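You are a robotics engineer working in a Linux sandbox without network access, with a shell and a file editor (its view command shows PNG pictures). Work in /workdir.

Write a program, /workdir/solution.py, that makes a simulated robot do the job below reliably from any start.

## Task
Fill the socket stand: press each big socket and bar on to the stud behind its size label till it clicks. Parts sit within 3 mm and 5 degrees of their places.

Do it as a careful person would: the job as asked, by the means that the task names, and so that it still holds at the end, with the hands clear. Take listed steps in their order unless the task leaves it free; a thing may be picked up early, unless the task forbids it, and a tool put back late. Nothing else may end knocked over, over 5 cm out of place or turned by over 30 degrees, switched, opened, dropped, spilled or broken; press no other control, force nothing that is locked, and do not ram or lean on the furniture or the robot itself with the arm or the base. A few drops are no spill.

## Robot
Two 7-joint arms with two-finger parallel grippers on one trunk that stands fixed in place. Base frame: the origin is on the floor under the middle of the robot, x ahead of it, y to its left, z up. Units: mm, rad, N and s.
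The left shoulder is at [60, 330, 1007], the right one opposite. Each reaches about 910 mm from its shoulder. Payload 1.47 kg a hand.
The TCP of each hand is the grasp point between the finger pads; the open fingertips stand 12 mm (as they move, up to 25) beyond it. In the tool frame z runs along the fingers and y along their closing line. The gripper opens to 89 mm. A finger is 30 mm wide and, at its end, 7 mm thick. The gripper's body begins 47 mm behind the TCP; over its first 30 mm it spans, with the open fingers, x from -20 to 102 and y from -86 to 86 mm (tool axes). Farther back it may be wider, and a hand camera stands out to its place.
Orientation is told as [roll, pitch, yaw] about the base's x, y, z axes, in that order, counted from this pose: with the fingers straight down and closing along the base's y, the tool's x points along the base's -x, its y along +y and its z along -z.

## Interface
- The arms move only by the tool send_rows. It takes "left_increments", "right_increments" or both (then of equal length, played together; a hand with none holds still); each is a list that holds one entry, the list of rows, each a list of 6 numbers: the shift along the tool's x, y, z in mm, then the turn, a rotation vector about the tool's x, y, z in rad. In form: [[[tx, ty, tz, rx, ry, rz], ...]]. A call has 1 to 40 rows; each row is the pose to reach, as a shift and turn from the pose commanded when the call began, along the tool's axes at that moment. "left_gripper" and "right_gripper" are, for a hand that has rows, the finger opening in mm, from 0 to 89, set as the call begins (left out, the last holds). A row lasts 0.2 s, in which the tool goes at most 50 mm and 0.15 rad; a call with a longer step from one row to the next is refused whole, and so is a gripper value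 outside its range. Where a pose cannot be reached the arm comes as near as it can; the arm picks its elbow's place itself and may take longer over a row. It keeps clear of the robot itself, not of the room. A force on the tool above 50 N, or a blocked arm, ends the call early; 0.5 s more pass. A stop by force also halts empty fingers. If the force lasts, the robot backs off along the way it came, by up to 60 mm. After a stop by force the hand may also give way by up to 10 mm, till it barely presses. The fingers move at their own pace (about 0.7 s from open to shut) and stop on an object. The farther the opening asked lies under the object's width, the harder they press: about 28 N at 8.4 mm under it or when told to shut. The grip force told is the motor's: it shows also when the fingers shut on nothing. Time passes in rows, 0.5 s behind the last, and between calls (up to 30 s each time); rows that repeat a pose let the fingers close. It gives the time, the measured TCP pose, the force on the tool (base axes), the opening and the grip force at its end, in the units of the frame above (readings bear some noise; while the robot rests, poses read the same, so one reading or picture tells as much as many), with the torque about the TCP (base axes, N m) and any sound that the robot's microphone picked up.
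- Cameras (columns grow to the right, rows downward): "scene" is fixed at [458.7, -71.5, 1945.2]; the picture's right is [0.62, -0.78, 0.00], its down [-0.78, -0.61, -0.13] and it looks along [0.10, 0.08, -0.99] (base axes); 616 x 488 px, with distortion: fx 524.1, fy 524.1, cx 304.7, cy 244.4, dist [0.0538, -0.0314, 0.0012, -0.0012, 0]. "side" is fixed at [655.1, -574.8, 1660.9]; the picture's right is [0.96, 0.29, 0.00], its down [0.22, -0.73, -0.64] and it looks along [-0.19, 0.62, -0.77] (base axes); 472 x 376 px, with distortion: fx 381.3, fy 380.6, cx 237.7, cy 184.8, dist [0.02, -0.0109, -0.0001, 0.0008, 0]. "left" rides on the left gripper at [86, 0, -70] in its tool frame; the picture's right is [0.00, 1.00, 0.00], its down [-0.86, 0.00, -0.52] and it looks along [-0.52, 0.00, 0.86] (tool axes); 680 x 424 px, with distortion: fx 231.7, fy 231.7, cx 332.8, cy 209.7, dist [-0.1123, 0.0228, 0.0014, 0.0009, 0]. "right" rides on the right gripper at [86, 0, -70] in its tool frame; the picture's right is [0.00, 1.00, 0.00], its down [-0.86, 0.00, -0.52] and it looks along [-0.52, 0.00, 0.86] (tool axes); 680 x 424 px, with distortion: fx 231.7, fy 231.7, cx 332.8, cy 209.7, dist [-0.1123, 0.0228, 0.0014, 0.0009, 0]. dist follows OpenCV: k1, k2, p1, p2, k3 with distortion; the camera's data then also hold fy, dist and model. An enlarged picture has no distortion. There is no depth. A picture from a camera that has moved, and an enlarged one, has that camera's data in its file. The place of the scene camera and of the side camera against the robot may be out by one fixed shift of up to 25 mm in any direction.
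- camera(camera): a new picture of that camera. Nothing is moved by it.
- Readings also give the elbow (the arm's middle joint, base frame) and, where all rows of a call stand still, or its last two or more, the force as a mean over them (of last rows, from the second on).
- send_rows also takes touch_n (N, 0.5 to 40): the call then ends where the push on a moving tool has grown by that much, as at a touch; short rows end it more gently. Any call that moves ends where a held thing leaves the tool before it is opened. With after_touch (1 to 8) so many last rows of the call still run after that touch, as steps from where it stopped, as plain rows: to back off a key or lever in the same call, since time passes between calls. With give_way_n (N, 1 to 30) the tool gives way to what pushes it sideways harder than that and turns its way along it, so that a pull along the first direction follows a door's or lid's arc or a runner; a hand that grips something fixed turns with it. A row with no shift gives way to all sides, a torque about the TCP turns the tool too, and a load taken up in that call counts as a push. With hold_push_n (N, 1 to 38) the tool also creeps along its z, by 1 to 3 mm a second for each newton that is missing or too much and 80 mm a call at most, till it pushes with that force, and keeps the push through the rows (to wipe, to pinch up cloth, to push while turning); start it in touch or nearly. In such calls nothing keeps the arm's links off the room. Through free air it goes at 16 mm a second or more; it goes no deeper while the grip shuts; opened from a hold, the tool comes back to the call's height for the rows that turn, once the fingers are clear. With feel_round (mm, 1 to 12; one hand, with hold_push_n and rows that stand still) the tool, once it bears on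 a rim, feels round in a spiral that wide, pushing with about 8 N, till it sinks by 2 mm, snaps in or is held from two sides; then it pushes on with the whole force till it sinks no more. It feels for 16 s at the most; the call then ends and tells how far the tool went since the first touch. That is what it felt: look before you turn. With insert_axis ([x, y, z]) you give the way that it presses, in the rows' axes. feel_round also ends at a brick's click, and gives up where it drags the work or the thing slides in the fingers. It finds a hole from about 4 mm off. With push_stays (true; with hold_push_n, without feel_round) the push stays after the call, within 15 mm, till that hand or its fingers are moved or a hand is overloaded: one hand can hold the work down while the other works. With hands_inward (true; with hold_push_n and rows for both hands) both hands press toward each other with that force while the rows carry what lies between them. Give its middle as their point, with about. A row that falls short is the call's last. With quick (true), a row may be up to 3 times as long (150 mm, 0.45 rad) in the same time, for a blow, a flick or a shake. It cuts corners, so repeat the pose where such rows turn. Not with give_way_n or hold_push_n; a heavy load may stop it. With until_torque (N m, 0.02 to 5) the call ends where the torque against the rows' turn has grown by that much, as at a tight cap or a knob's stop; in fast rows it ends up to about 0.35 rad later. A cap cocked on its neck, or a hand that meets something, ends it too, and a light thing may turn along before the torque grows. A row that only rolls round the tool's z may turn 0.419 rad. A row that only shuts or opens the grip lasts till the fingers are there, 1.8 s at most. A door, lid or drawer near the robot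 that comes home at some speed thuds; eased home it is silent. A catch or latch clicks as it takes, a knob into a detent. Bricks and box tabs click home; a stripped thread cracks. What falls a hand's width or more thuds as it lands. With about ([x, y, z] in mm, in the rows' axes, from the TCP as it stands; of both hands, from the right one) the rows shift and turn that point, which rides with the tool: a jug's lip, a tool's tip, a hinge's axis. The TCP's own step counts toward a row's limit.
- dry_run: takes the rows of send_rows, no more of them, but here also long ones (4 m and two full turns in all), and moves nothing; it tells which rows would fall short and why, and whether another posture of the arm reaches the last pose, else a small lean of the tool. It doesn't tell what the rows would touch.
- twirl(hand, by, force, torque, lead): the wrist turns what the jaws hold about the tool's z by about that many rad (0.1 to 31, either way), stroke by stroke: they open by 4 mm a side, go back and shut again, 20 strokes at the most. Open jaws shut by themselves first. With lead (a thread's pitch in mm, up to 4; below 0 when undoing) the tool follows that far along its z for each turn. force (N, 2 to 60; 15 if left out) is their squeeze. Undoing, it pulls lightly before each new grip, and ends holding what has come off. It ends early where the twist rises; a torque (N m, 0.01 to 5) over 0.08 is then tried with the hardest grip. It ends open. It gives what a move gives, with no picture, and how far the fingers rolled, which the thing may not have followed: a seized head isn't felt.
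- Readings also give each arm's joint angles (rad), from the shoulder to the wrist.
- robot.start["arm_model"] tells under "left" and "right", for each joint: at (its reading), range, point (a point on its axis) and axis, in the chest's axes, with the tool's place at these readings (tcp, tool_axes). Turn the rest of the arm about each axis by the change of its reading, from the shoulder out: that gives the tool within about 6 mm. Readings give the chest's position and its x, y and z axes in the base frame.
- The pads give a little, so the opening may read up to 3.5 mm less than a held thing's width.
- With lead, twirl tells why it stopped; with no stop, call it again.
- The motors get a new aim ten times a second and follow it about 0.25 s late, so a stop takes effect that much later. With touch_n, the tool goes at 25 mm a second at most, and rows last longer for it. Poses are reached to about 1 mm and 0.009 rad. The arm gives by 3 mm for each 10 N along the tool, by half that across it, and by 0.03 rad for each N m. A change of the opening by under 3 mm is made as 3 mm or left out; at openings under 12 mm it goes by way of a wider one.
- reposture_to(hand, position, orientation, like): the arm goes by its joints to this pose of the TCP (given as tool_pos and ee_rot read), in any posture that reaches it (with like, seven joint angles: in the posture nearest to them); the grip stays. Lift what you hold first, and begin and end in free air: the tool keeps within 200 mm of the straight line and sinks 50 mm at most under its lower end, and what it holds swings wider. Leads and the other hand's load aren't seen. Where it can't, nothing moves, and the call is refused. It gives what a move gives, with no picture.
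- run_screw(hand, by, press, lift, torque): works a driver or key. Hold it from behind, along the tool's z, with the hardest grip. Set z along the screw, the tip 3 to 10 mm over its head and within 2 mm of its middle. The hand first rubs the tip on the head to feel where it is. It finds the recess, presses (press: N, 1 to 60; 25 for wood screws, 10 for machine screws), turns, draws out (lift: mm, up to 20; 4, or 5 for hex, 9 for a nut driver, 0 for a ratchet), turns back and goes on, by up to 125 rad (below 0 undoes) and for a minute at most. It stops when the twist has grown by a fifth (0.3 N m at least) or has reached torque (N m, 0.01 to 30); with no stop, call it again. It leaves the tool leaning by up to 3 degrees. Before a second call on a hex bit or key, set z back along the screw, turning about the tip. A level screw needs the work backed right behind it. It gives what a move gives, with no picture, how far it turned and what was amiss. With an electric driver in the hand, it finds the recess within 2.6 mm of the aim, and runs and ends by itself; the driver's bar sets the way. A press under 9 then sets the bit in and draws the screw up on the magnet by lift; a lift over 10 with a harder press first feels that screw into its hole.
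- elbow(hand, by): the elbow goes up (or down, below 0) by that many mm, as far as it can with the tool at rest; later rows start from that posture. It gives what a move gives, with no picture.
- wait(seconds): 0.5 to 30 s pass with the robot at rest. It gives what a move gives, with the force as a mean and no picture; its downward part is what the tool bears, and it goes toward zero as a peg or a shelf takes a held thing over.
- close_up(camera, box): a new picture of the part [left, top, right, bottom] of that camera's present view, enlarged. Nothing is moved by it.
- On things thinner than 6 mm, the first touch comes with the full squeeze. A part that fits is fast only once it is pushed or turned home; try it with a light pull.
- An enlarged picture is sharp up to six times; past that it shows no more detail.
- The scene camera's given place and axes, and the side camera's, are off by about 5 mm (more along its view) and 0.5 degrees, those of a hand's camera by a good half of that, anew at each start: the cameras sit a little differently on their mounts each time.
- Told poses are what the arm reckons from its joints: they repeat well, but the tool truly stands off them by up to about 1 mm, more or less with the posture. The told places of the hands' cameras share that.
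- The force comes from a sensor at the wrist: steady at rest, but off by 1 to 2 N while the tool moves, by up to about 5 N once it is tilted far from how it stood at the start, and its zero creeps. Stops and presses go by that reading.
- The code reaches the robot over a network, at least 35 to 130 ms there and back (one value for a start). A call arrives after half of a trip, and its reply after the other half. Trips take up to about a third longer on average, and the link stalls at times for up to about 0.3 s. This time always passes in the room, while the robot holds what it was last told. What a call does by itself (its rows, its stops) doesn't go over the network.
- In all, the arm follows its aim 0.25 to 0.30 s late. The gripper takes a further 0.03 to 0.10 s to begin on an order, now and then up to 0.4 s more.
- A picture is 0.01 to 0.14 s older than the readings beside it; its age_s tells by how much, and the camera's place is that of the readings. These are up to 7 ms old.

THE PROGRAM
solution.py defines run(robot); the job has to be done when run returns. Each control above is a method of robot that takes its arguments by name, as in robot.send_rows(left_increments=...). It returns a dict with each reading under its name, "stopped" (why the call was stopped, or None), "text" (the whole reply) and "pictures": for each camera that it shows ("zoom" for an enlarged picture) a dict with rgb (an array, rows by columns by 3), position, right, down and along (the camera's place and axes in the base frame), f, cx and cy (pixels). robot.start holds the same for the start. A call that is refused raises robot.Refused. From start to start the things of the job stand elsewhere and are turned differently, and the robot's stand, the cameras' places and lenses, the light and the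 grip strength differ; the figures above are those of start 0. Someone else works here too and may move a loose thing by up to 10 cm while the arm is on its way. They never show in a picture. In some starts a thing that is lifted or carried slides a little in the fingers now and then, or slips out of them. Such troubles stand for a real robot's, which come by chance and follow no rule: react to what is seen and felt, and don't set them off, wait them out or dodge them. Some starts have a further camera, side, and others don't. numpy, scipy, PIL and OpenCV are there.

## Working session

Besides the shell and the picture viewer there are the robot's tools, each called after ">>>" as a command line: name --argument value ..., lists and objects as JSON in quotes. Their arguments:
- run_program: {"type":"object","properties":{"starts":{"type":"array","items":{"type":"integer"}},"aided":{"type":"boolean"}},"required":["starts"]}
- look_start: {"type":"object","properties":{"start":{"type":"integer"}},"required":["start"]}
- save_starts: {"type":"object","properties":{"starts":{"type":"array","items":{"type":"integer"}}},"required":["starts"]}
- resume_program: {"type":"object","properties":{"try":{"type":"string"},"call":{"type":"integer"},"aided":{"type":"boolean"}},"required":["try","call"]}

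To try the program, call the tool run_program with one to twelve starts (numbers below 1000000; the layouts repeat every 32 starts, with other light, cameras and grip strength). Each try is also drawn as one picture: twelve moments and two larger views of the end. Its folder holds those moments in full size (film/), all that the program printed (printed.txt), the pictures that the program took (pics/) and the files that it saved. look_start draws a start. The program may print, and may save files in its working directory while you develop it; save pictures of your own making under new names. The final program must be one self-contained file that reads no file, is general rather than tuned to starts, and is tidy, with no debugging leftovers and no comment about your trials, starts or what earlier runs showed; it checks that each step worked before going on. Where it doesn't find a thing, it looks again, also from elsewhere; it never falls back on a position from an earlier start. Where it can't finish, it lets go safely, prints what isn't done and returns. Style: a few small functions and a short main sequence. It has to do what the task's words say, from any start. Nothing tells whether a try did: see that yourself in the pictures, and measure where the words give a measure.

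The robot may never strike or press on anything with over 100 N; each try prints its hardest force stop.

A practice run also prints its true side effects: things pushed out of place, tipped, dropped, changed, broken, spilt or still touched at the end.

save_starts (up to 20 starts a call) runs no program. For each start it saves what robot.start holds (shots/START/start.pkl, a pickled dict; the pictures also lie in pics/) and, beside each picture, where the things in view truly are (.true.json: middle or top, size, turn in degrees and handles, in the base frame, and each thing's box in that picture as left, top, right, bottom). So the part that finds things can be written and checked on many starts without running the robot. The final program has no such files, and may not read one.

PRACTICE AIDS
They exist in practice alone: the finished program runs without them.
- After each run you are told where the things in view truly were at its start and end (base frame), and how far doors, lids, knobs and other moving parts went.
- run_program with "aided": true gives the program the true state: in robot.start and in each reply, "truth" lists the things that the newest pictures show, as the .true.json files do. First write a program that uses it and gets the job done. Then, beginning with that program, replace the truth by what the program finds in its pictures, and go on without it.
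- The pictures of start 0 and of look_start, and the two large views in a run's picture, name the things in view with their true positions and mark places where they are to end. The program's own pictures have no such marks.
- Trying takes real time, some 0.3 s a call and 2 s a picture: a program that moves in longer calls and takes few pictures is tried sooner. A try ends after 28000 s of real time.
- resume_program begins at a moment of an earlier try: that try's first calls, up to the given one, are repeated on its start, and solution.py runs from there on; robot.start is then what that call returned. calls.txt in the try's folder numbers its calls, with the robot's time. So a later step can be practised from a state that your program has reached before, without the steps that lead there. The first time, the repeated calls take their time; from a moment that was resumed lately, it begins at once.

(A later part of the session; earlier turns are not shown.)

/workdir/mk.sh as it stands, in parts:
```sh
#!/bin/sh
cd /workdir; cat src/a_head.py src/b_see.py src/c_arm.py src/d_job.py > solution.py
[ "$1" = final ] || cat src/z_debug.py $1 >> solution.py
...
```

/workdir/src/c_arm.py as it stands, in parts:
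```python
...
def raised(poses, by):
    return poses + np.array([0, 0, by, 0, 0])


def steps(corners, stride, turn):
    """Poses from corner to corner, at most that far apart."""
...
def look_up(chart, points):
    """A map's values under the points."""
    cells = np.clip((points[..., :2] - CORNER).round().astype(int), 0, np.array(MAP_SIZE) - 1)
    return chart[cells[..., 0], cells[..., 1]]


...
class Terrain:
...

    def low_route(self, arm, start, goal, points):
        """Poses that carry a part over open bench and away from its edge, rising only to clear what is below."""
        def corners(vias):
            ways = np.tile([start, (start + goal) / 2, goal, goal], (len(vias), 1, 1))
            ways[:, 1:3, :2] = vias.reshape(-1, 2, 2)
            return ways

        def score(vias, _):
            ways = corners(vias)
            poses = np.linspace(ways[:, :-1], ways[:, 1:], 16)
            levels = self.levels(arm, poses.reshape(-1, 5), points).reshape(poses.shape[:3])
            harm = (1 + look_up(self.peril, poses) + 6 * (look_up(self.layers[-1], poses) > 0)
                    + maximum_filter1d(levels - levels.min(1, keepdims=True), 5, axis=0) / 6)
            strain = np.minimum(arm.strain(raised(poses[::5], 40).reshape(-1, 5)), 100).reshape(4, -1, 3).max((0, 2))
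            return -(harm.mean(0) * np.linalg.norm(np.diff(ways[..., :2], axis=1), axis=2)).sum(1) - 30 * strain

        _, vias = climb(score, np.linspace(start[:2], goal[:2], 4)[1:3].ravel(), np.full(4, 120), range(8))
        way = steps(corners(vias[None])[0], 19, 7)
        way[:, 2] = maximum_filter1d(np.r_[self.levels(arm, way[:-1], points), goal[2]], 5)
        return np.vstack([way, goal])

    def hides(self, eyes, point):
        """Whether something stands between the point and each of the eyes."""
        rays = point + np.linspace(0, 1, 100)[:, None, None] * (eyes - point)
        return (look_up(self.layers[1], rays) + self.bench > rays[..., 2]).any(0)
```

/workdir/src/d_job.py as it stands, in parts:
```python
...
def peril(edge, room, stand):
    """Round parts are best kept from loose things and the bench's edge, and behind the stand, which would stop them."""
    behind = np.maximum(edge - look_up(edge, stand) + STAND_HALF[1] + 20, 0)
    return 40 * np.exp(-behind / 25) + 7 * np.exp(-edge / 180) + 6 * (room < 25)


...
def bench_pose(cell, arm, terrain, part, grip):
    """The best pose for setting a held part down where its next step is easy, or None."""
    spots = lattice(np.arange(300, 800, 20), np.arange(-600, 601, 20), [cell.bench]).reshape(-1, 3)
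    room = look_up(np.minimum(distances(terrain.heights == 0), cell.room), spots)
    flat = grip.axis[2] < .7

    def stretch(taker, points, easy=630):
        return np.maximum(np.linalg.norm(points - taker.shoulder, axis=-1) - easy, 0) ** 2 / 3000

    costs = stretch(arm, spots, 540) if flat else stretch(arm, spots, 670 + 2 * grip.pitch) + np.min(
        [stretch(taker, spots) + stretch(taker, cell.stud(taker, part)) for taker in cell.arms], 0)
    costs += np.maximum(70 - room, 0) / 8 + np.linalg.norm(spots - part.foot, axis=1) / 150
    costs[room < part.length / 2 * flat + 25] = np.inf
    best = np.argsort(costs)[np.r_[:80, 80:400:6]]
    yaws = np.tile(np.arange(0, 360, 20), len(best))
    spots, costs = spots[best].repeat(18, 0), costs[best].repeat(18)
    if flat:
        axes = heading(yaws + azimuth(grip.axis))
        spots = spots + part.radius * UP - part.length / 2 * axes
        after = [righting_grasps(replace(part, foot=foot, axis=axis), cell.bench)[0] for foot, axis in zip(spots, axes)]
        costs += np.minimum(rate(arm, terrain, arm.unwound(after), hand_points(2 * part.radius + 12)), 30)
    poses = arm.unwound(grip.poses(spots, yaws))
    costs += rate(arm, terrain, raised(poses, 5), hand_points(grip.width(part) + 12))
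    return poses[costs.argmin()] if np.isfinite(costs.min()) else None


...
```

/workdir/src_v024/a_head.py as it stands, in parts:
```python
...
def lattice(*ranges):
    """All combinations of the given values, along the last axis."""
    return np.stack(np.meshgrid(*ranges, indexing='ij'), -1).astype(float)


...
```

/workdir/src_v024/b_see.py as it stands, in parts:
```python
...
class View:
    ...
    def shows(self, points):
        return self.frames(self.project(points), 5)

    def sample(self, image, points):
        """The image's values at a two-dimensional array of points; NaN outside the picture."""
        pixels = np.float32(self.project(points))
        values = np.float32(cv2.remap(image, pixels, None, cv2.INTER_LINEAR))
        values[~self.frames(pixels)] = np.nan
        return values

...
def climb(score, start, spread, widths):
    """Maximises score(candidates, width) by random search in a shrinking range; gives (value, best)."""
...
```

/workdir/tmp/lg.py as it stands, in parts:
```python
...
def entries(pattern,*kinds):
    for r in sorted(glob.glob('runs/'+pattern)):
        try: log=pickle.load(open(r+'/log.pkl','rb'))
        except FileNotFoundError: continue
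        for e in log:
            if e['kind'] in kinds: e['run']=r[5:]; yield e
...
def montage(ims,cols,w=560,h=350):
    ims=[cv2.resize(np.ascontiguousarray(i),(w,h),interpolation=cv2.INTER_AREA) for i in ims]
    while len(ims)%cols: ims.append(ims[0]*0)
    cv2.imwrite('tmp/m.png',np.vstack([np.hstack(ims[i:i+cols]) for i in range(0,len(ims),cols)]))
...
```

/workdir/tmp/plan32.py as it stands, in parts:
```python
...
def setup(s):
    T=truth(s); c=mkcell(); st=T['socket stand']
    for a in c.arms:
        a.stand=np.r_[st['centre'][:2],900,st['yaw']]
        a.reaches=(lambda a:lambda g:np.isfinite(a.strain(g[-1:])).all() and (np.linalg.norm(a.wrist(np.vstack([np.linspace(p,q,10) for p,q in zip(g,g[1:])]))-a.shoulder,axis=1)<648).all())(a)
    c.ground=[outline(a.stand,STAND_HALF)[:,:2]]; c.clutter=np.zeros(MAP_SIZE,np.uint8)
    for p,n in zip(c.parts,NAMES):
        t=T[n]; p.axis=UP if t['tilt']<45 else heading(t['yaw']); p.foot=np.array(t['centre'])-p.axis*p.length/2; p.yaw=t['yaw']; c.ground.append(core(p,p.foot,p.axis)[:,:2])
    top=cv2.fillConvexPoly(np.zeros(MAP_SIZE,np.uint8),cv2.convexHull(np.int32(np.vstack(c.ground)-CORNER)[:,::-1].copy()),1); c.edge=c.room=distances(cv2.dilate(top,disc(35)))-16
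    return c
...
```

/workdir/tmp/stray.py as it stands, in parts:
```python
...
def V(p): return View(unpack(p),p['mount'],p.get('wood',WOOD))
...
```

View /workdir/tmp/m.png

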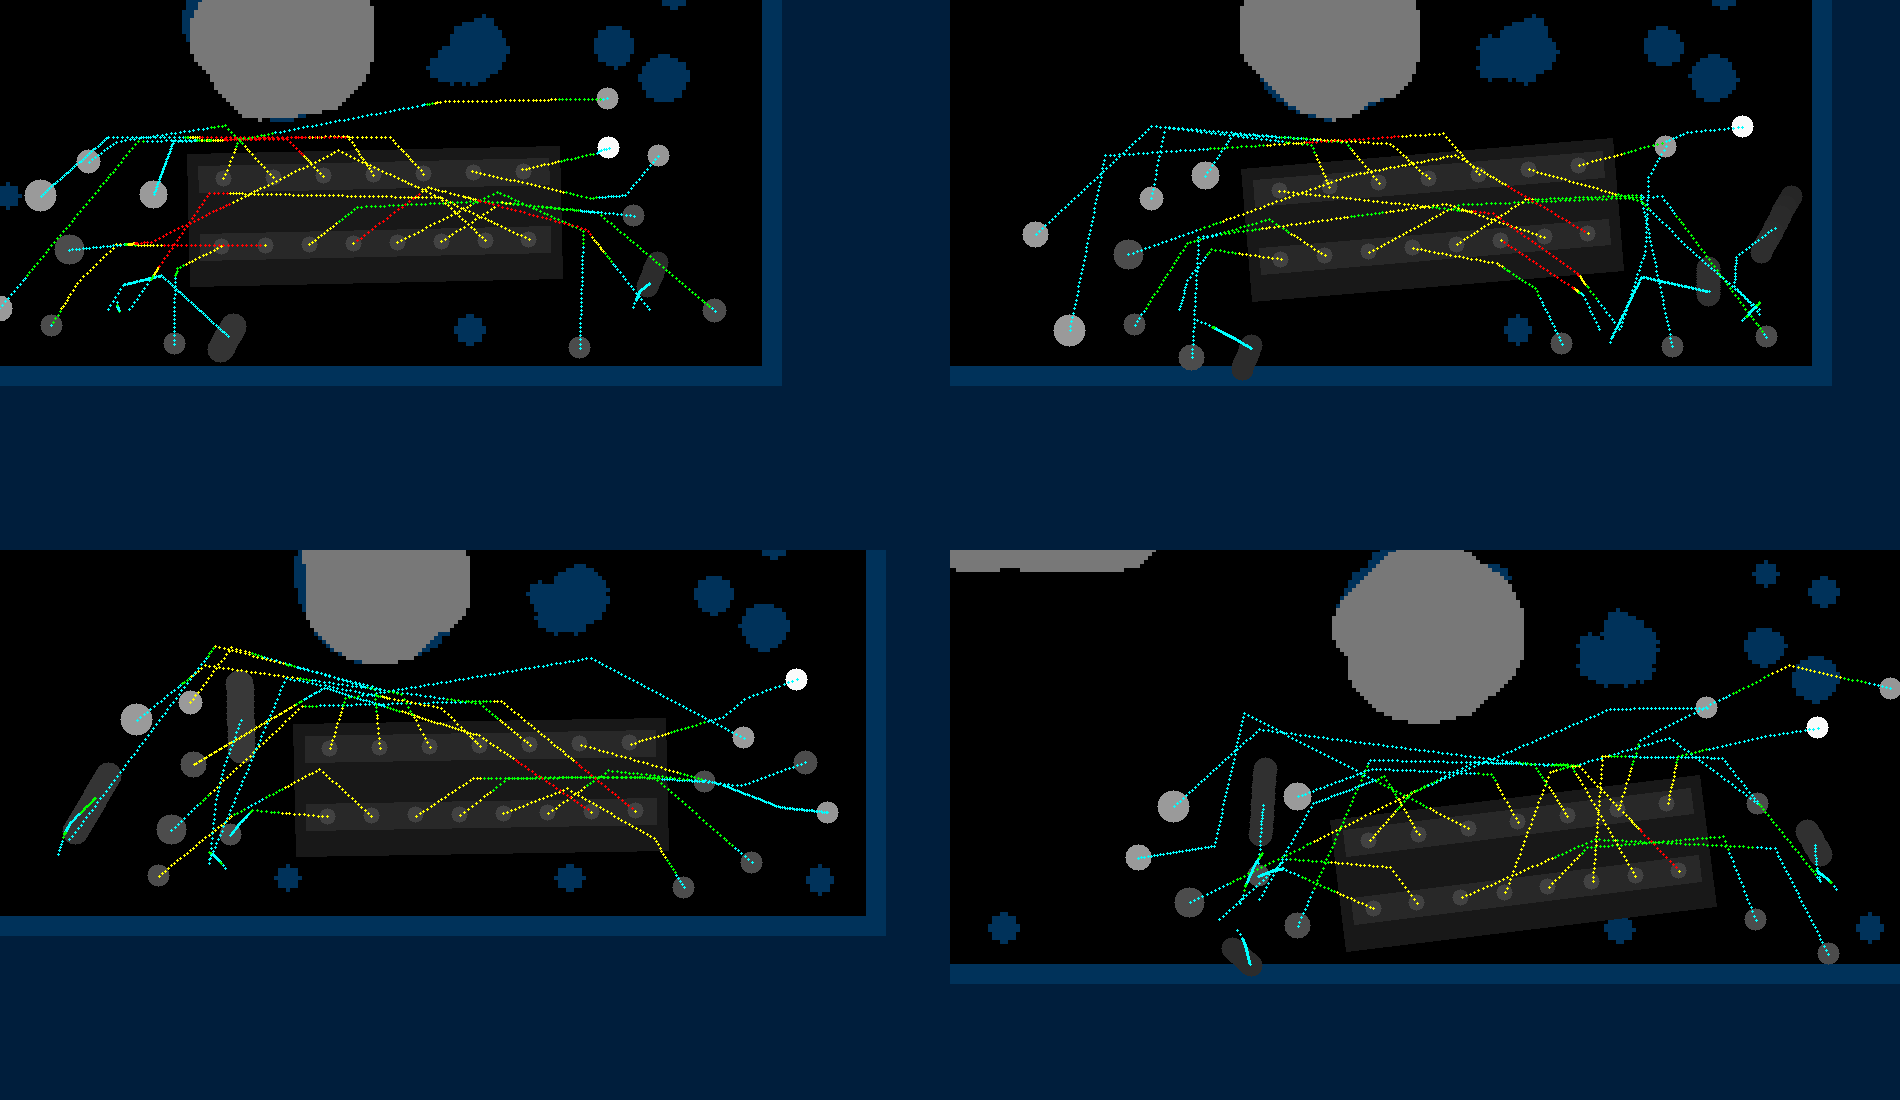

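```bash
cd /workdir; cp src/c_arm.py tmp/c_arm_2via.py; python3 - <<'E'
p='src/c_arm.py'; s=open(p).read()
a=s.index("    def low_route"); b=s.index("    def hides")
s=s[:a]+'''    def low_route(self, arm, start, goal, points):
        """Poses that carry a part low and where a fall would do little harm, rising only to clear what is below."""
        def corners(vias):
            ways = np.tile(np.vstack([np.linspace(start, goal, 4), goal]), (len(vias), 1, 1))
            ways[:, 1:4, :2] = vias.reshape(-1, 3, 2)
            return ways

        def score(vias, _):
            ways = corners(vias)
            poses = np.linspace(ways[:, :-1], ways[:, 1:], 13)
            levels = self.levels(arm, poses.reshape(-1, 5), points).reshape(poses.shape[:3])
            harm = (1 + look_up(self.peril, poses) + 6 * (look_up(self.layers[-1], poses) > 0)
                    + maximum_filter1d(levels - levels.min(), 3, axis=0) / 3)
            strain = np.minimum(arm.strain(raised(poses[::4], 40).reshape(-1, 5)), 100).reshape(4, -1, 4).max((0, 2))
            return -(harm.mean(0) * np.linalg.norm(np.diff(ways[..., :2], axis=1), axis=2)).sum(1) - 30 * strain

        _, vias = climb(score, np.linspace(start[:2], goal[:2], 5)[1:4].ravel(), np.full(6, 90), range(9))
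        way = steps(corners(vias[None])[0], 19, 7)
        way[:, 2] = maximum_filter1d(np.r_[self.levels(arm, way[:-1], points), goal[2]], 5)
        return np.vstack([way, goal])

'''+s[b:]
open(p,'w').write(s)
p='src/d_job.py'; s=open(p).read()
s=s.replace("STAND_HALF[1] + 20, 0)","STAND_HALF[1] + 10, 0)")
open(p,'w').write(s)
E
time python3 tmp/real_routes.py 024_start70 024_start73 022_start26 022_start28
```

```text
short 32 len 462  over stand 212 mm  top over stand 57 (>70: 22%)  top 57  near edge 17 mm  area 10517 mean off stand 31
tall 28 len 456  over stand 76 mm  top over stand 55 (>70: 4%)  top 56  near edge 6 mm  area 3779 mean off stand 31
other 16 len 370  over stand 0 mm  top over stand 0 (>70: 0%)  top 32  near edge 95 mm  area 0 mean off stand 27
real	4m7.536s
user	3m29.684s
sys	0m26.490s
```

View /workdir/tmp/m.png

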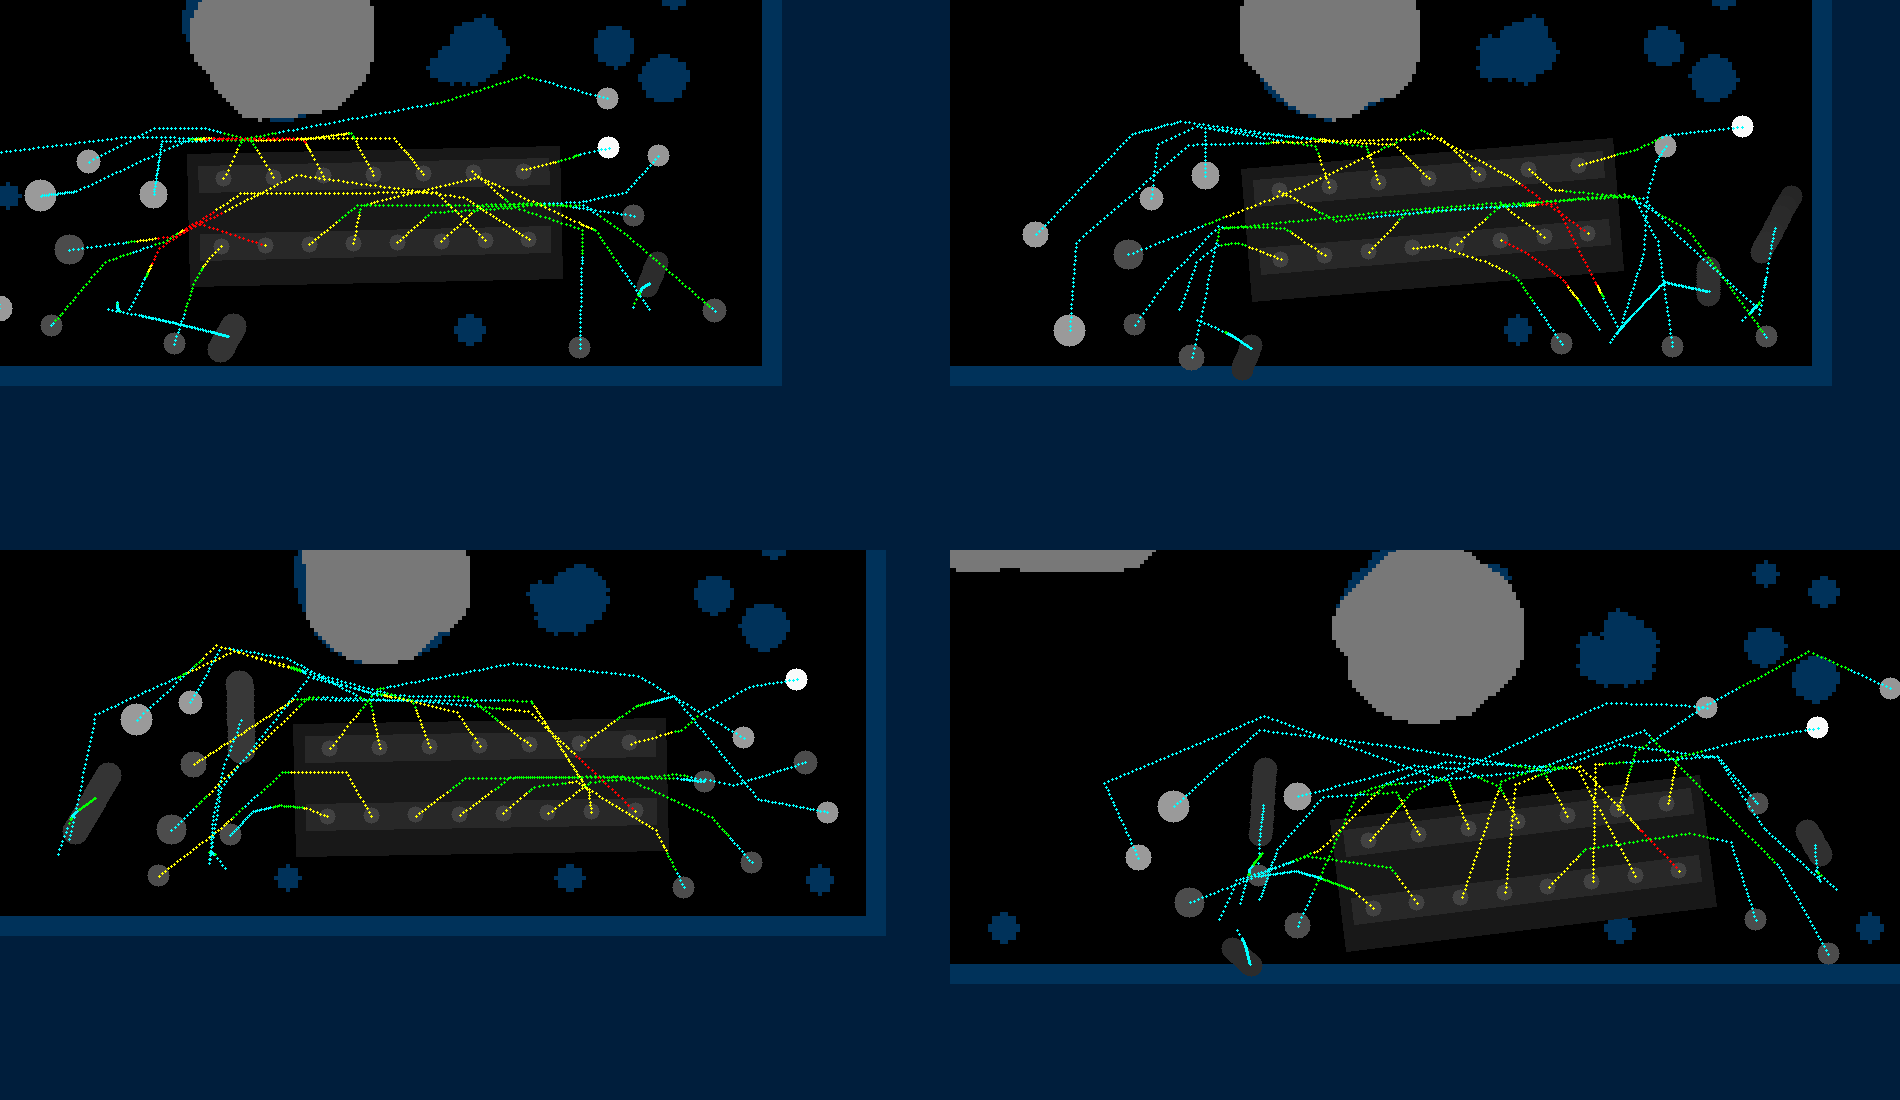

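```bash
cd /workdir; python3 - <<'E'
p='src/d_job.py'; s=open(p).read()
s=s.replace('''    costs += np.maximum(70 - room, 0) / 8 + np.linalg.norm(spots - part.foot, axis=1) / 150
''','''    costs += np.maximum(70 - room, 0) / 8 + look_up(cell.peril, spots) / 10
    costs += np.linalg.norm(spots - part.foot, axis=1) / 150
''')
open(p,'w').write(s)
E
(time python3 tmp/real_routes.py 024_start70 024_start73 022_start26 022_start28) 2>&1 &
sh tmp/ev.sh 024_start64; grep -n "truth\]" runs/024_start64/dbg.txt | grep -vi "moved.*stand" | cut -c1-200 | head -40; grep -i -A3 "side effect\|washer" runs/024_start64/printed.txt | cut -c1-300 | head; wait
```

```text
!! left: the held thing left the tool
!! left: the held thing left the tool
!! left: the held thing left the tool
!! bar 75 has slid in the fingers
!! left: the held thing left the tool
!! bar 125 does not go on its stud
!! Not on their studs: none
VERDICT ALL SEATED
short 32 len 496  over stand 213 mm  top over stand 56 (>70: 16%)  top 56  near edge 16 mm  area 10509 mean off stand 30
tall 28 len 449  over stand 79 mm  top over stand 54 (>70: 4%)  top 56  near edge 6 mm  area 3848 mean off stand 31
other 16 len 418  over stand 12 mm  top over stand 7 (>70: 6%)  top 39  near edge 16 mm  area 687 mean off stand 29

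real	4m19.267s
user	3m41.195s
sys	0m29.113s
```

View /workdir/tmp/m.png

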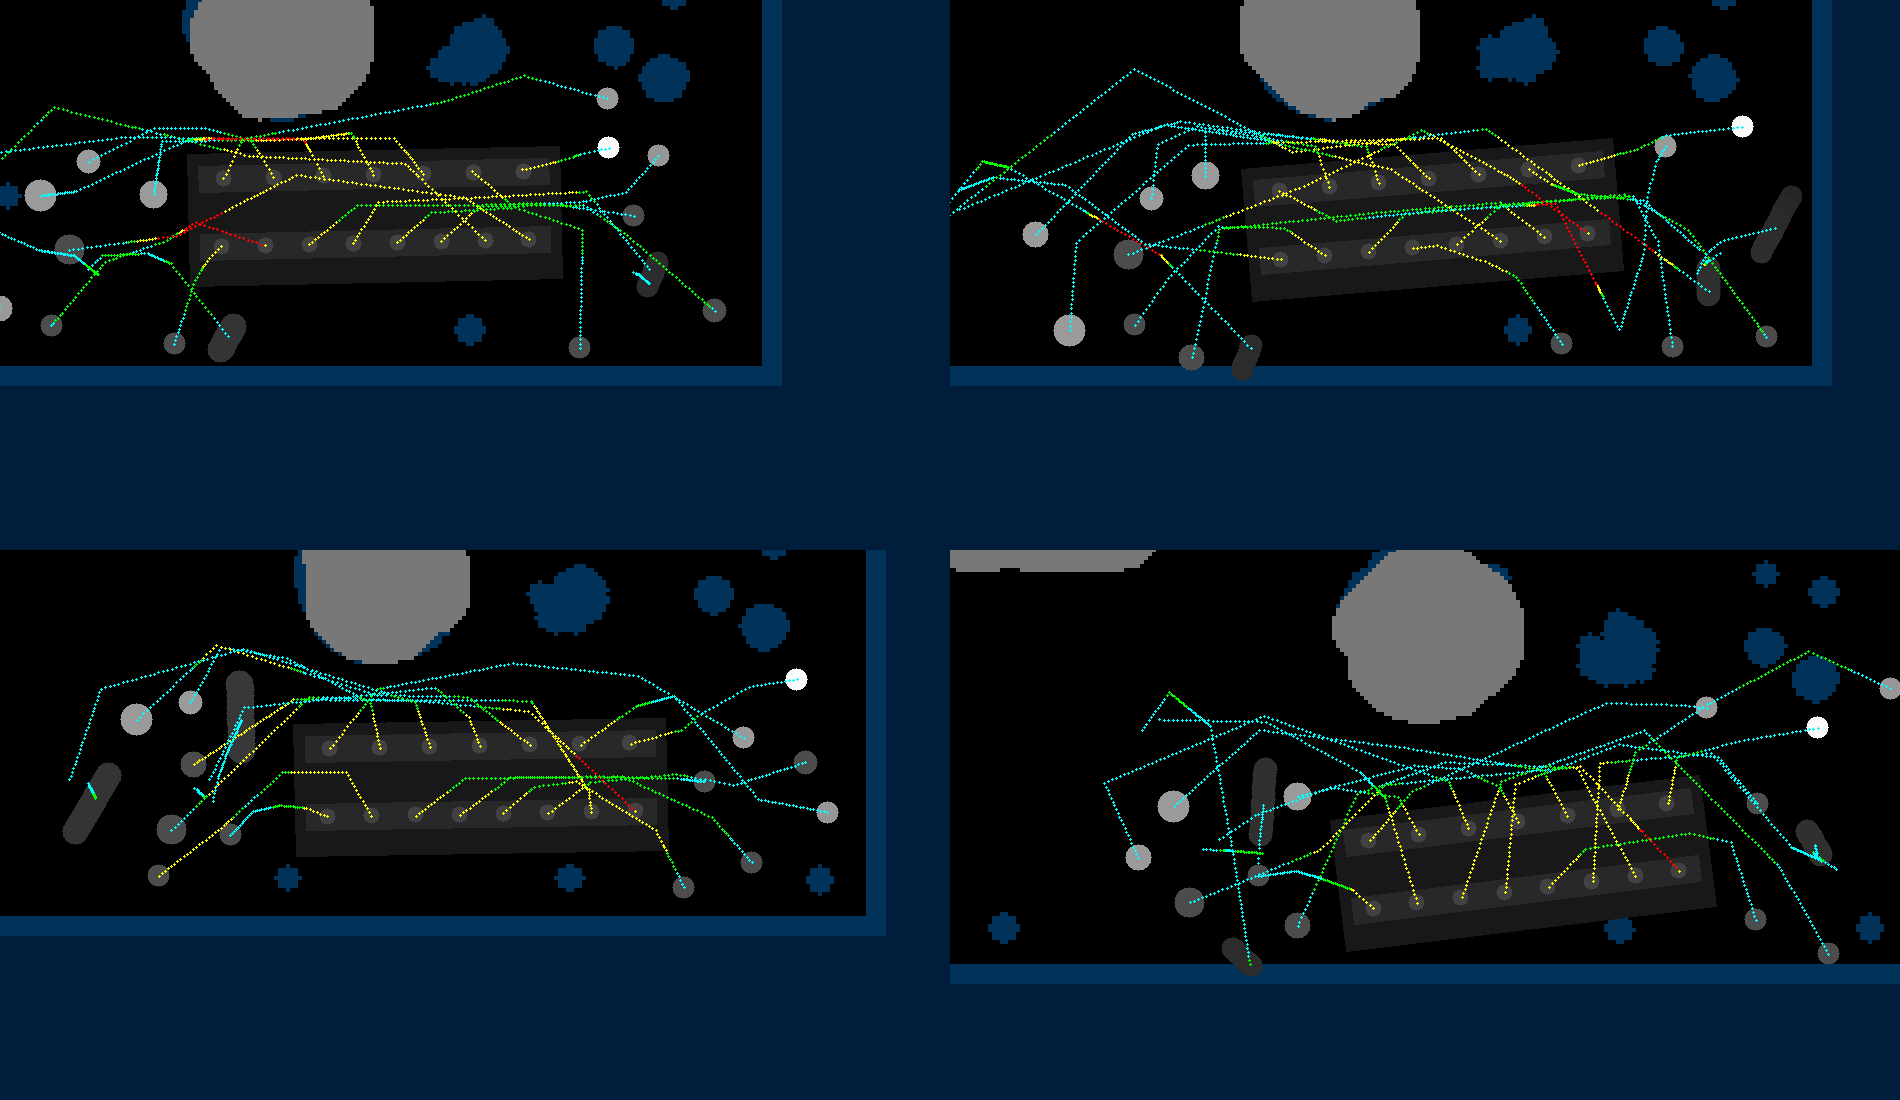

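```bash
cd /workdir; sed -i 's|look_up(cell.peril, spots) / 10|look_up(cell.peril, spots) / 12|' src/d_job.py; python3 - <<'E'
import sys; sys.path.insert(0,'tmp')
from stray import *
ims=[]
for e in entries('024_start64','survey'):
    views=[V(p) for p in e['views'][:18]]
    grid=lattice(np.arange(900,560,-1.),np.arange(-60,-420,-1.),[902])[:,:,0]
    cen=np.array([740,-290,900.])
    v=sorted([v for v in views if v.shows(cen)],key=lambda v:np.linalg.norm(v.eye[:2]-cen[:2]))[0]
    im=np.uint8(np.nan_to_num(v.sample(v.rgb,grid)))[...,::-1].copy(); cv2.putText(im,'#%d'%e['n'],(4,18),0,.6,(0,255,255),2); ims.append(im)
montage(ims,4,450,425)
E
grep -E "^==|plan|picked|slide|!!|let go|heard" runs/024_start64/dbg.txt | cut -c1-170 | sed -n '55,140p'
```

```text
   picked #410 gap 21.6 off [-0.4 -0.5 -0.1  0.   0.1] INHAND [ 0.4 -0.7  1.3] t0 y-1 J[ 0.1  0.3 -0.2  1.7  0.1  1.1 -1.2]
   slide [0.] 0.92
   let go F [ 5.2 -2.1  0.2] [585.  222.5 957.6 -71.1   0.1] J[ 0.3  0.2 -0.1  1.8  0.   1.1 -1. ]
== 13 deep #425 t=725 
   plan left [ 652.  -186.1  977.2  -40.    30. ] -> [654.7 225.5 996.7 -38.   30. ] seat cost 5
   picked #438 gap 18.8 off [ 0.1 -0.4  0.2  0.2 -0.3] INHAND [-0.5 -0.6  1.8] t0 y-1 J[ 0.6  0.8  0.3  1.  -0.3  0.8  0.2]
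   slide [0.] 0.82
   let go F [ 0.7 -0.4 -3.7] [653.5 225.4 996.7 -37.7  30.2] J[-0.4  0.2  0.5  2.   0.3  0.6 -0.8]
== 17 deep #454 t=779 
   plan left [689.4 326.3 977.2  35.   10. ] -> [659.9 175.8 996.7 -50.5  10. ] seat cost 1
   picked #463 gap 23.6 off [-0.1  0.   0.5  0.2  0.1] INHAND [-0.1 -0.4  1.8] t0 y-4 J[-0.1  0.4  0.2  1.5 -0.2  1.1  0.8]
   slide [0.] 0.87
   let go F [ 2.5 -2.1  1.2] [657.9 175.7 996.  -45.9  10.4] J[ 0.   0.4  0.2  1.5  0.   1.1 -0.6]
== 21 deep #480 t=820 
   plan left [645.7 300.6 977.2 -20.   10. ] -> [670.3  76.3 996.7 -20.   10. ] seat cost 1
   picked #489 gap 28.4 off [-0.1 -0.1  0.   0.2 -0.1] INHAND [-1.4 -0.9  1.8] t0 y0 J[-0.1  0.3  0.1  1.7  0.   1.  -0.3]
!! the left arm was stopped: stopped in row 5 (left hand): the held thing left the tool; the commanded pose is now the measured one
== 24 deep #542 t=901 
   plan left [682.6 429.4 977.2  45.   10. ] -> [675.5  26.7 996.5 -33.   10. ] seat cost 2
   picked #550 gap 30.8 off [-0.5 -0.1  1.2  0.2  0.1] INHAND [-1.4  0.3  2. ] t0 y5 J[ 0.1  0.4 -0.3  1.5  0.   1.1  0.6]
   slide [0.] 0.77
   let go F [ 2.9 -2.4  0. ] [674.4  26.1 997.1 -37.5  10. ] J[ 0.4  0.6  0.1  1.1 -0.   1.2 -0.2]
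== bar 75 #568 t=952 
   plan right [ 761.6 -291.2  963.2   -0.    20. ] -> [678.5 -24.6 983.2  80.5  20. ] seat cost 3
   picked #578 gap 16.4 off [-0.8 -0.4  0.1  0.4  0.1] INHAND [ 0.6 -0.1  1.3] t0 y-2 J[ 0.1  0.6 -0.1  1.4  0.   0.8  0. ]
   slide [24.] 0.21
   let go F [-0.4  0.5  0.8] [ 678.3 -261.   992.4   -0.1   20.5] J[ 0.2  0.3 -0.1  1.8 -0.   0.8  0.1]
!! bar 75 has slid in the fingers
== 19 deep #634 t=1050 
   plan left [565.6 451.  926.5   8.6   0. ] -> [579.4 463.4 926.5 100.    0. ] lay cost 7
   picked #642 gap 26.4 off [ 0.1  0.1 -0.3  0.1  0.1] INHAND [-1.2 -0.4  0.8] t90 y8 J[-0.1  0.2 -0.2  1.9  0.   1.  -0.1]
   let go F [-0.3 -0.4 -1.2] [579.4 463.8 926.7  99.7  -0.2] J[ 0.   0.3 -0.3  1.8  0.1  1.1  1.4]
== 19 deep #646 t=1080 
   plan left [586.3 453.2 930.7 -81.1 -30. ] -> [565.9 511.8 944.7 -40.   60. ] stand cost 1
   picked #656 gap 26.0 off [ 0.3  0.3  0.1  0.  -0. ] INHAND [ 0.  -0.6  0.8] t90 y9 J[ 0.4  0.3 -0.5  1.8 -0.4  1.1 -1.3]
!! the left arm was stopped: stopped in row 13 (left hand): the held thing left the tool; the commanded pose is now the measured one
== 21 deep #702 t=1160 
   plan left [646.2 300.8 977.2  20.   10. ] -> [670.4  76.2 996.5 -66.6  10. ] seat cost 1
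   picked #710 gap 27.6 off [-0.1  0.3  0.3  0.4  0.3] INHAND [-1.2  0.   2. ] t0 y0 J[ 0.1  0.3 -0.1  1.7 -0.1  1.   0.5]
   slide [0.] 0.84
   let go F [ 2.8 -1.9  0.2] [668.7  75.5 996.1 -66.1  10.2] J[ 0.2  0.6  0.3  1.2 -0.   1.2 -0.8]
== bar 75 #726 t=1205 
   plan right [ 668.  -260.8  963.2  -15.    20. ] -> [678.6 -24.5 983.1  78.   20. ] seat cost 3
   picked #736 gap 16.4 off [ 0.1  0.6  0.5 -0.1 -0.1] INHAND [0.2 0.4 1.4] t0 y-2 J[ 0.2  0.3 -0.   1.8 -0.2  0.7  0.5]
   slide [0.] 0.93
   let go F [ 5.7  3.9 -0.4] [678.  -24.  978.6  78.   20.4] J[ 0.2  0.6  0.3  1.2  0.1  1.1 -1. ]
== 19 deep #755 t=1255 
   plan left [608.5 432.1 930.7 -62.1 -30. ] -> [576.8 461.8 944.7  80.   60. ] stand cost 0
   picked #765 gap 26.0 off [-0.3  0.3 -0.4 -0.2 -0.2] INHAND [-1.2 -0.7  0.8] t90 y28 J[ 0.1  0.5 -0.1  1.5 -0.4  1.4 -1. ]
   let go F [ 0.3 -0.1  0. ] [576.6 462.3 946.7  79.7  60.1] J[ 0.1  0.2 -0.   2.1 -1.2  1.2  2.2]
== 19 deep #770 t=1290 
   plan left [580.7 479.2 977.2   0.   10. ] -> [665.2 125.9 996.5 -63.6  10. ] seat cost 1
   picked #779 gap 26.0 off [-0.1  0.2  0.2  0.   0. ] INHAND [-0.7 -0.4  1. ] t0 y-2 J[-0.2  0.1 -0.1  1.9  0.1  0.9 -0.3]
   slide [0.] 0.67
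   let go F [ 2.6 -1.1  0.8] [663.6 125.6 996.2 -68.    9.8] J[ 0.1  0.5  0.2  1.3  0.   1.2 -0.9]
== bar 125 #796 t=1333 
   plan right [ 571.4 -273.1 1013.2   25.    20. ] -> [ 683.8  -74.3 1033.1    5.    20. ] seat cost 2
   picked #806 gap 16.4 off [-0.1  0.1  0.5  0.1  0.3] INHAND [0.4 0.2 1.4] t1 y0 J[-0.  -0.1  0.1  2.1  0.2  0.8 -0.5]
   slide [0.] 0.97
   let go F [-0.8  0.3 -2.3] [ 580.4 -260.3 1013.4    0.3   19.8] J[ 0.  -0.1  0.1  2.1 -0.1  0.8  0.2]
!! bar 125 does not go on its stud
== bar 125 #913 t=1515 
   plan right [ 580.  -260.7 1013.2   15.    20. ] -> [ 683.8  -74.3 1033.1   13.4   20. ] seat cost 2
   picked #924 gap 16.4 off [-0.1 -0.1 -0.4  0.1  0.4] INHAND [ 1.  -0.2  1.4] t1 y0 J[ 0.1 -0.1  0.   2.1  0.1  0.8 -0.2]
   slide [0.] 0.98
   let go F [ 4.   2.  -1.8] [ 684.6  -72.7 1029.    15.6   20.2] J[ 0.3  0.4  0.1  1.4 -0.1  1.   0.2]
!! Not on their studs: none
```

View /workdir/tmp/m.png

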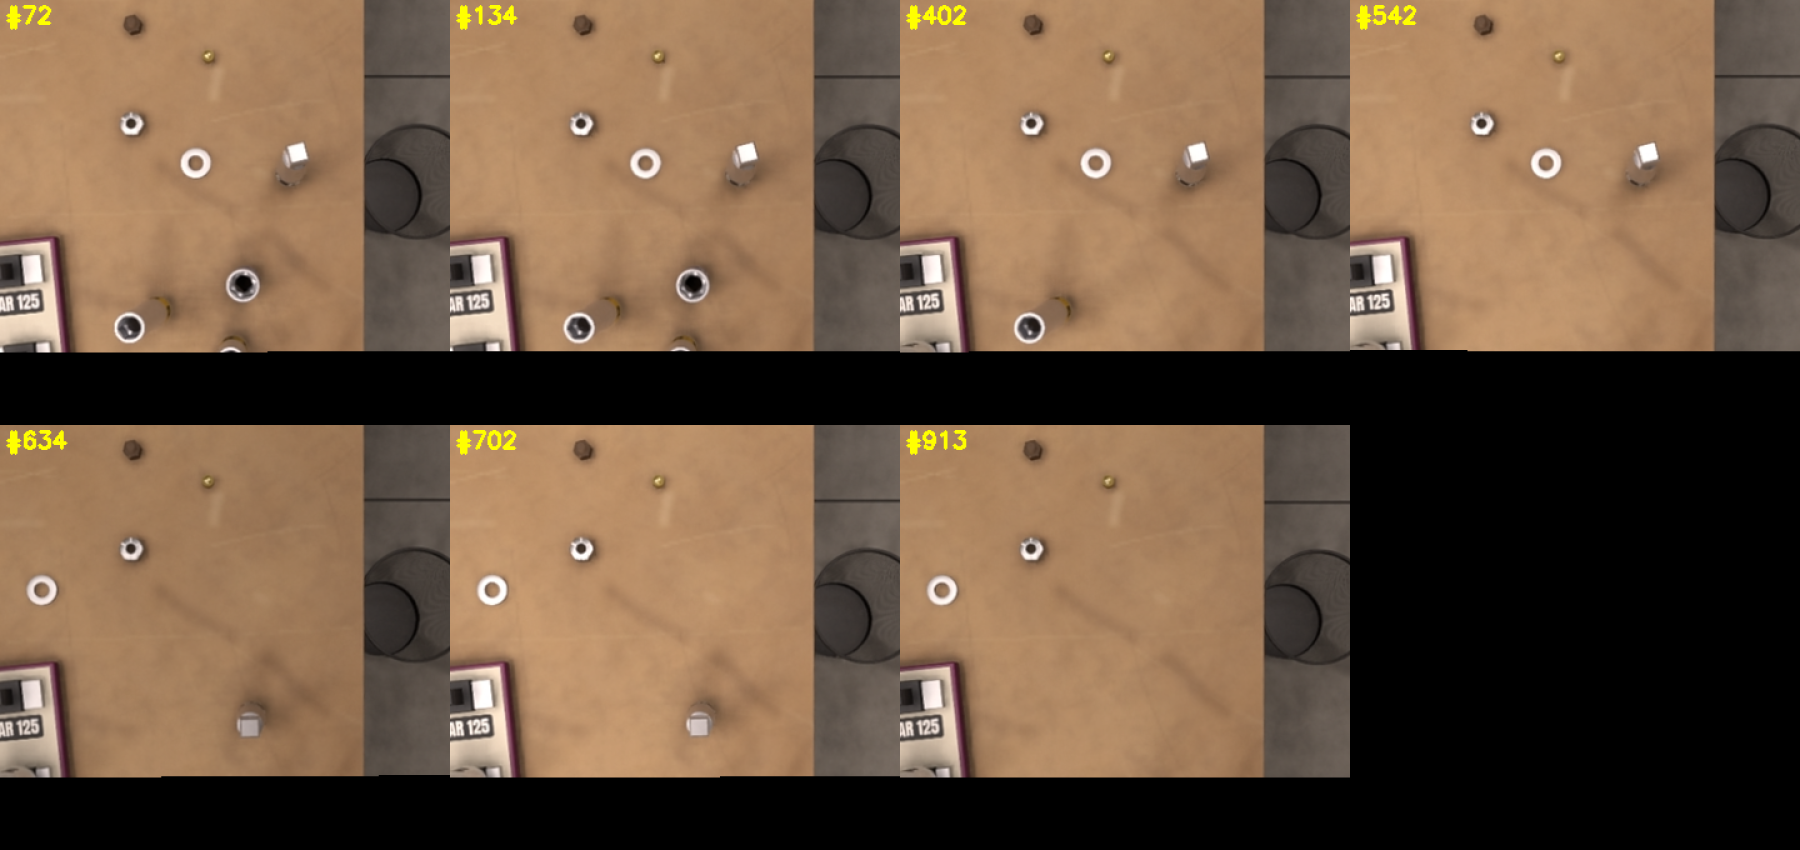

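```bash
cd /workdir; sed -n '/^== bar 75 #568/,/^== 19 deep #634/p' runs/024_start64/dbg.txt | cut -c1-220; echo; for r in runs/02[0-4]_*; do grep -H -B1 -A1 -E "slide \[ *-?([4-9]|[12][0-9])\.|slide \[.*\] 0\.[0-3]" $r/dbg.txt | cut -c6-190; done; sed -n '578,592p' runs/024_start64/calls.txt | cut -c1-200
```

```text
== bar 75 #568 t=952 
   seen bar 75 [ 761.6 -291.2  899.2]  err [-0.4 -1.2 -0.3] yaw 0.5 tilt 0
   plan right [ 761.6 -291.2  963.2   -0.    20. ] -> [678.5 -24.6 983.2  80.5  20. ] seat cost 3
   picked #578 gap 16.4 off [-0.8 -0.4  0.1  0.4  0.1] INHAND [ 0.6 -0.1  1.3] t0 y-2 J[ 0.1  0.6 -0.1  1.4  0.   0.8  0. ]
   slide [24.] 0.21
   let go F [-0.4  0.5  0.8] [ 678.3 -261.   992.4   -0.1   20.5] J[ 0.2  0.3 -0.1  1.8 -0.   0.8  0.1]
!! bar 75 has slid in the fingers
   stand [ 0.1 -0.1  0.   0. ] labels 7 off [0. 0. 0. 0. 0.] False J[ 0.4 -0.3 -0.6  1.9 -0.1  1.2 -0.2]
   stand [ 0.1 -0.3 -0.  -0. ] labels 10 off [0. 0. 0. 0. 0.] False J[ 0.  -0.3 -0.3  1.9  0.   1.1 -0.3]
survey #634 t=1050: 19 deep(L); 21 deep; bar 75; bar 125;
== 19 deep #634 t=1050 

020_start12/dbg.txt-   picked #795 gap 16.5 off [ 0.1  0.4 -0.   0.1  0.3] INHAND [-0.3 -0.4  0.1] t0 y-1 J[ 0.1  0.6  0.1  1.3  0.1  0.9 -0.6]
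020_start12/dbg.txt:   slide [15.] 0.12
020_start12/dbg.txt-      #799 [ 677.9  -32.3 1042.2] F [-1.8  0.6  0.4] gap 0.0 stopped in row 3 (right hand): the held thing left the tool; the commanded pose is now the measured one 

020_start12/dbg.txt-   picked #905 gap 16.5 off [ 0.1 -0.5  0.6 -0.  -0.1] INHAND [0.3 0.1 0.1] t0 y-1 J[ 0.3  0.4 -0.2  1.4  0.1  1.1  0. ]
020_start12/dbg.txt:   slide [0.5] 0.29
020_start12/dbg.txt-   stand [ 0.1 -0.4  0.   0. ] labels 3 off [ 0.4 -0.7  0.3 -0.  -0.2] INHAND [ -5.8  -8.2 -28.6] t8 y19 J[ 0.5  0.6 -0.1  1.   0.1  1.4  0. ]
021_start25/dbg.txt-   picked #259 gap 23.7 off [-0.1 -0.9 -0.7  0.2  0.3] INHAND [-0.2 -0.2  0. ] t0 y0 J[ 0.2  0.2 -0.1  1.9  0.   1.  -0.3]
021_start25/dbg.txt:   slide [0.] 0.15
021_start25/dbg.txt-   let go F [-0.2 -0.6  0.4] [ 540.1 -280.2  938.5    0.    -0. ] J[ 0.2  0.1 -0.1  2.   0.   1.   0.1]
023_start39/dbg.txt-   picked #634 gap 16.8 off [-0.4  0.  -0.6  0.   0. ] INHAND [-0.5  0.6  0.5] t0 y0 J[ 0.4  0.5  0.   1.3 -0.   1.2 -0. ]
023_start39/dbg.txt:   slide [-0.5] 0.22
023_start39/dbg.txt-   let go F [0.7 1.  0.2] [ 639.8 -120.8 1041.9   19.8    9.9] J[ 0.3  0.3  0.   1.4 -0.   1.2  0. ]
024_start64/dbg.txt-   picked #80 gap 21.6 off [ 0.1  0.5  0.  -0.  -0.3] INHAND [-1.9  0.1  0.7] t0 y0 J[ 0.1  0.2 -0.1  1.8  0.   1.1  0.4]
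024_start64/dbg.txt:   slide [0.] 0.34
024_start64/dbg.txt-      #85 [604.1 512.3 965.8] F [-0.4  0.   0.3] gap 0.0 stopped in row 22 (left hand): the held thing left the tool; the commanded pose is now the measured one 

024_start64/dbg.txt-   picked #578 gap 16.4 off [-0.8 -0.4  0.1  0.4  0.1] INHAND [ 0.6 -0.1  1.3] t0 y-2 J[ 0.1  0.6 -0.1  1.4  0.   0.8  0. ]
024_start64/dbg.txt:   slide [24.] 0.21
024_start64/dbg.txt-   let go F [-0.4  0.5  0.8] [ 678.3 -261.   992.4   -0.1   20.5] J[ 0.2  0.3 -0.1  1.8 -0.   0.8  0.1]
578 969.4 s send_rows
579 969.6 s close_up
580 975.4 s send_rows
581 977.1 s send_rows
582 977.2 s close_up
583 983.2 s send_rows
584 984.7 s send_rows
585 986.0 s send_rows
586 987.3 s send_rows
587 988.7 s send_rows
588 990.2 s send_rows
589 993.5 s send_rows
590 996.8 s send_rows
591 997.0 s close_up
592 999.0 s send_rows
```

```bash
cd /workdir; cat tmp/slips.py; python3 tmp/slips.py '02[2-4]_*' | cut -c1-200 | tail -60
```

```text
import sys,re,glob; sys.path.insert(0,'tmp'); from lg import *
for r in sorted(sum([glob.glob('runs/'+p) for p in sys.argv[1:]],[])):
    try: L=open(r+'/dbg.txt').read().split('\n'); sv=[e for e in entries(r[5:],'survey')]
    except FileNotFoundError: continue
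    name=None; step='?'; g=None
    for i,l in enumerate(L):
        m=re.match(r'== (.*) #',l)
        if m: name=m.group(1)
        m=re.match(r'   seen (.*?) \[',l)
        if m: name=m.group(1)
        m=re.match(r'   plan \w+ \[(.*?)\].* (seat|stand|lay) cost',l)
        if m: step=m.group(2); g=np.array(m.group(1).split(),float)
        m=re.match(r'\s+#(\d+) \[(.*?)\].*row (\d+).*held thing left',l)
        if m and g is not None:
            n=int(m.group(1)); pos=np.array(m.group(2).split(),float); e=[e for e in sv if e['n']>n]
            if not e or 'stands' not in e[0]: continue
            t=e[0]['truth'][name]; st=e[0]['stands'][0]; R=np.array([heading(st[3]),heading(st[3]+90),UP]).T
            rel=(pos-st[:3])@R; c=np.array(t['centre']); rc=(c-st[:3])@R
            print(r[5:],name.ljust(8),step.ljust(5),'row',m.group(3).rjust(2),'lift %3d went %3d'%(pos[2]-g[2],np.linalg.norm((pos-g[:3])[:2])),'at',np.int32(rel),'OVER' if (abs(rel[:2])<np.array(STAND_HALF)+10).all() else '    ','moved %3d'%np.linalg.norm((c-pos)[:2]),'tilt %3d'%t['tilt'],'FLOOR' if c[2]<800 else 'ONSTAND' if (abs(rc[:2])<np.array(STAND_HALF)).all() else '')
022_start27 22       seat  row  6 lift  35 went  38 at [-275   22   75]      moved  42 tilt   0 
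022_start27 13 deep  seat  row  5 lift  28 went  48 at [215 -84 107]      moved  44 tilt   0 
022_start27 24 deep  seat  row  5 lift  28 went  48 at [-346   61  106]      moved  44 tilt   0 
022_start28 15       seat  row 15 lift  40 went 162 at [ 62 -91  80]      moved 384 tilt  90 FLOOR
022_start28 17       seat  row  5 lift  28 went  39 at [255 -66  67]      moved  39 tilt   0 
022_start28 17 deep  stand row 20 lift  45 went  49 at [-295    7   77]      moved  28 tilt  90 
022_start29 19 deep  seat  row  8 lift  29 went  86 at [-275   63  108]      moved  49 tilt   0 
023_start37 19 deep  stand row 18 lift  53 went  15 at [-352   51   81]      moved  45 tilt  90 
023_start39 14       seat  row  5 lift  29 went  42 at [-407  -22   68]      moved  42 tilt   0 
023_start60 12       stand row  6 lift  35 went   4 at [-284  -64   66]      moved   4 tilt  90 
023_start60 17       seat  row 10 lift  26 went 141 at [213  66  65]      moved  51 tilt   0 
023_start60 17       seat  row  3 lift  53 went 183 at [ 64 -28  92] OVER moved  29 tilt   0 ONSTAND
024_start64 10       seat  row 22 lift  27 went 218 at [-440   20   66]      moved   7 tilt   0 
024_start64 10       seat  row 19 lift  28 went 197 at [-239   -8   68]      moved  56 tilt   0 
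024_start64 21 deep  seat  row  5 lift  27 went  29 at [-218   68  106]      moved  29 tilt   0 
024_start64 19 deep  stand row 13 lift  51 went  28 at [-412   -4   83]      moved  47 tilt  90 
024_start65 12       seat  row 12 lift  51 went 110 at [-187   24   91] OVER moved  27 tilt   0 
024_start65 22       seat  row  5 lift  29 went  40 at [-124  103   68]      moved  35 tilt   0 
024_start65 19 deep  seat  row  9 lift  29 went 104 at [-265  102  107]      moved  48 tilt   0 
024_start65 24 deep  seat  row  6 lift  28 went  54 at [-294  162  107]      moved  50 tilt   0 
024_start70 13       seat  row  7 lift  31 went  81 at [204 -67  71]      moved  46 tilt   0 
024_start70 15       seat  row  8 lift  28 went  80 at [138 -86  67]      moved 1744 tilt  90 FLOOR
024_start70 19       stand row 21 lift  32 went 174 at [-437  -15   64]      moved  19 tilt   0 
024_start73 12       seat  row  5 lift  29 went  36 at [-277  -54   68]      moved  36 tilt   0 
024_start73 22       seat  row 20 lift  28 went 290 at [-26 -87  68]      moved 394 tilt  90 FLOOR
024_start73 10       stand row  4 lift  33 went  33 at [-213  -88   65]      moved  35 tilt  90 
024_start73 17       seat  row 20 lift  52 went 199 at [ 69 -39  92] OVER moved  80 tilt  90 
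024_start73 17       seat  row  5 lift  32 went  45 at [-214  -74   71]      moved  44 tilt   0 
024_start73 13 deep  seat  row 20 lift  67 went 257 at [-73 -67 145] OVER moved  16 tilt   0 
```

```bash
cd /workdir; sed -i 's|+ 6 \* (room < 25)|+ 10 * (room < 30)|' src/d_job.py; sed -i 's|c.edge=c.room=distances(cv2.dilate(top,disc(35)))-16|c.edge=c.room=distances(cv2.dilate(top,disc(35)))-16; c.peril=off.peril(c.edge,c.room,c.arms[0].stand)|' tmp/plan32.py; ./mk.sh
```

```text
1528 solution.py
```

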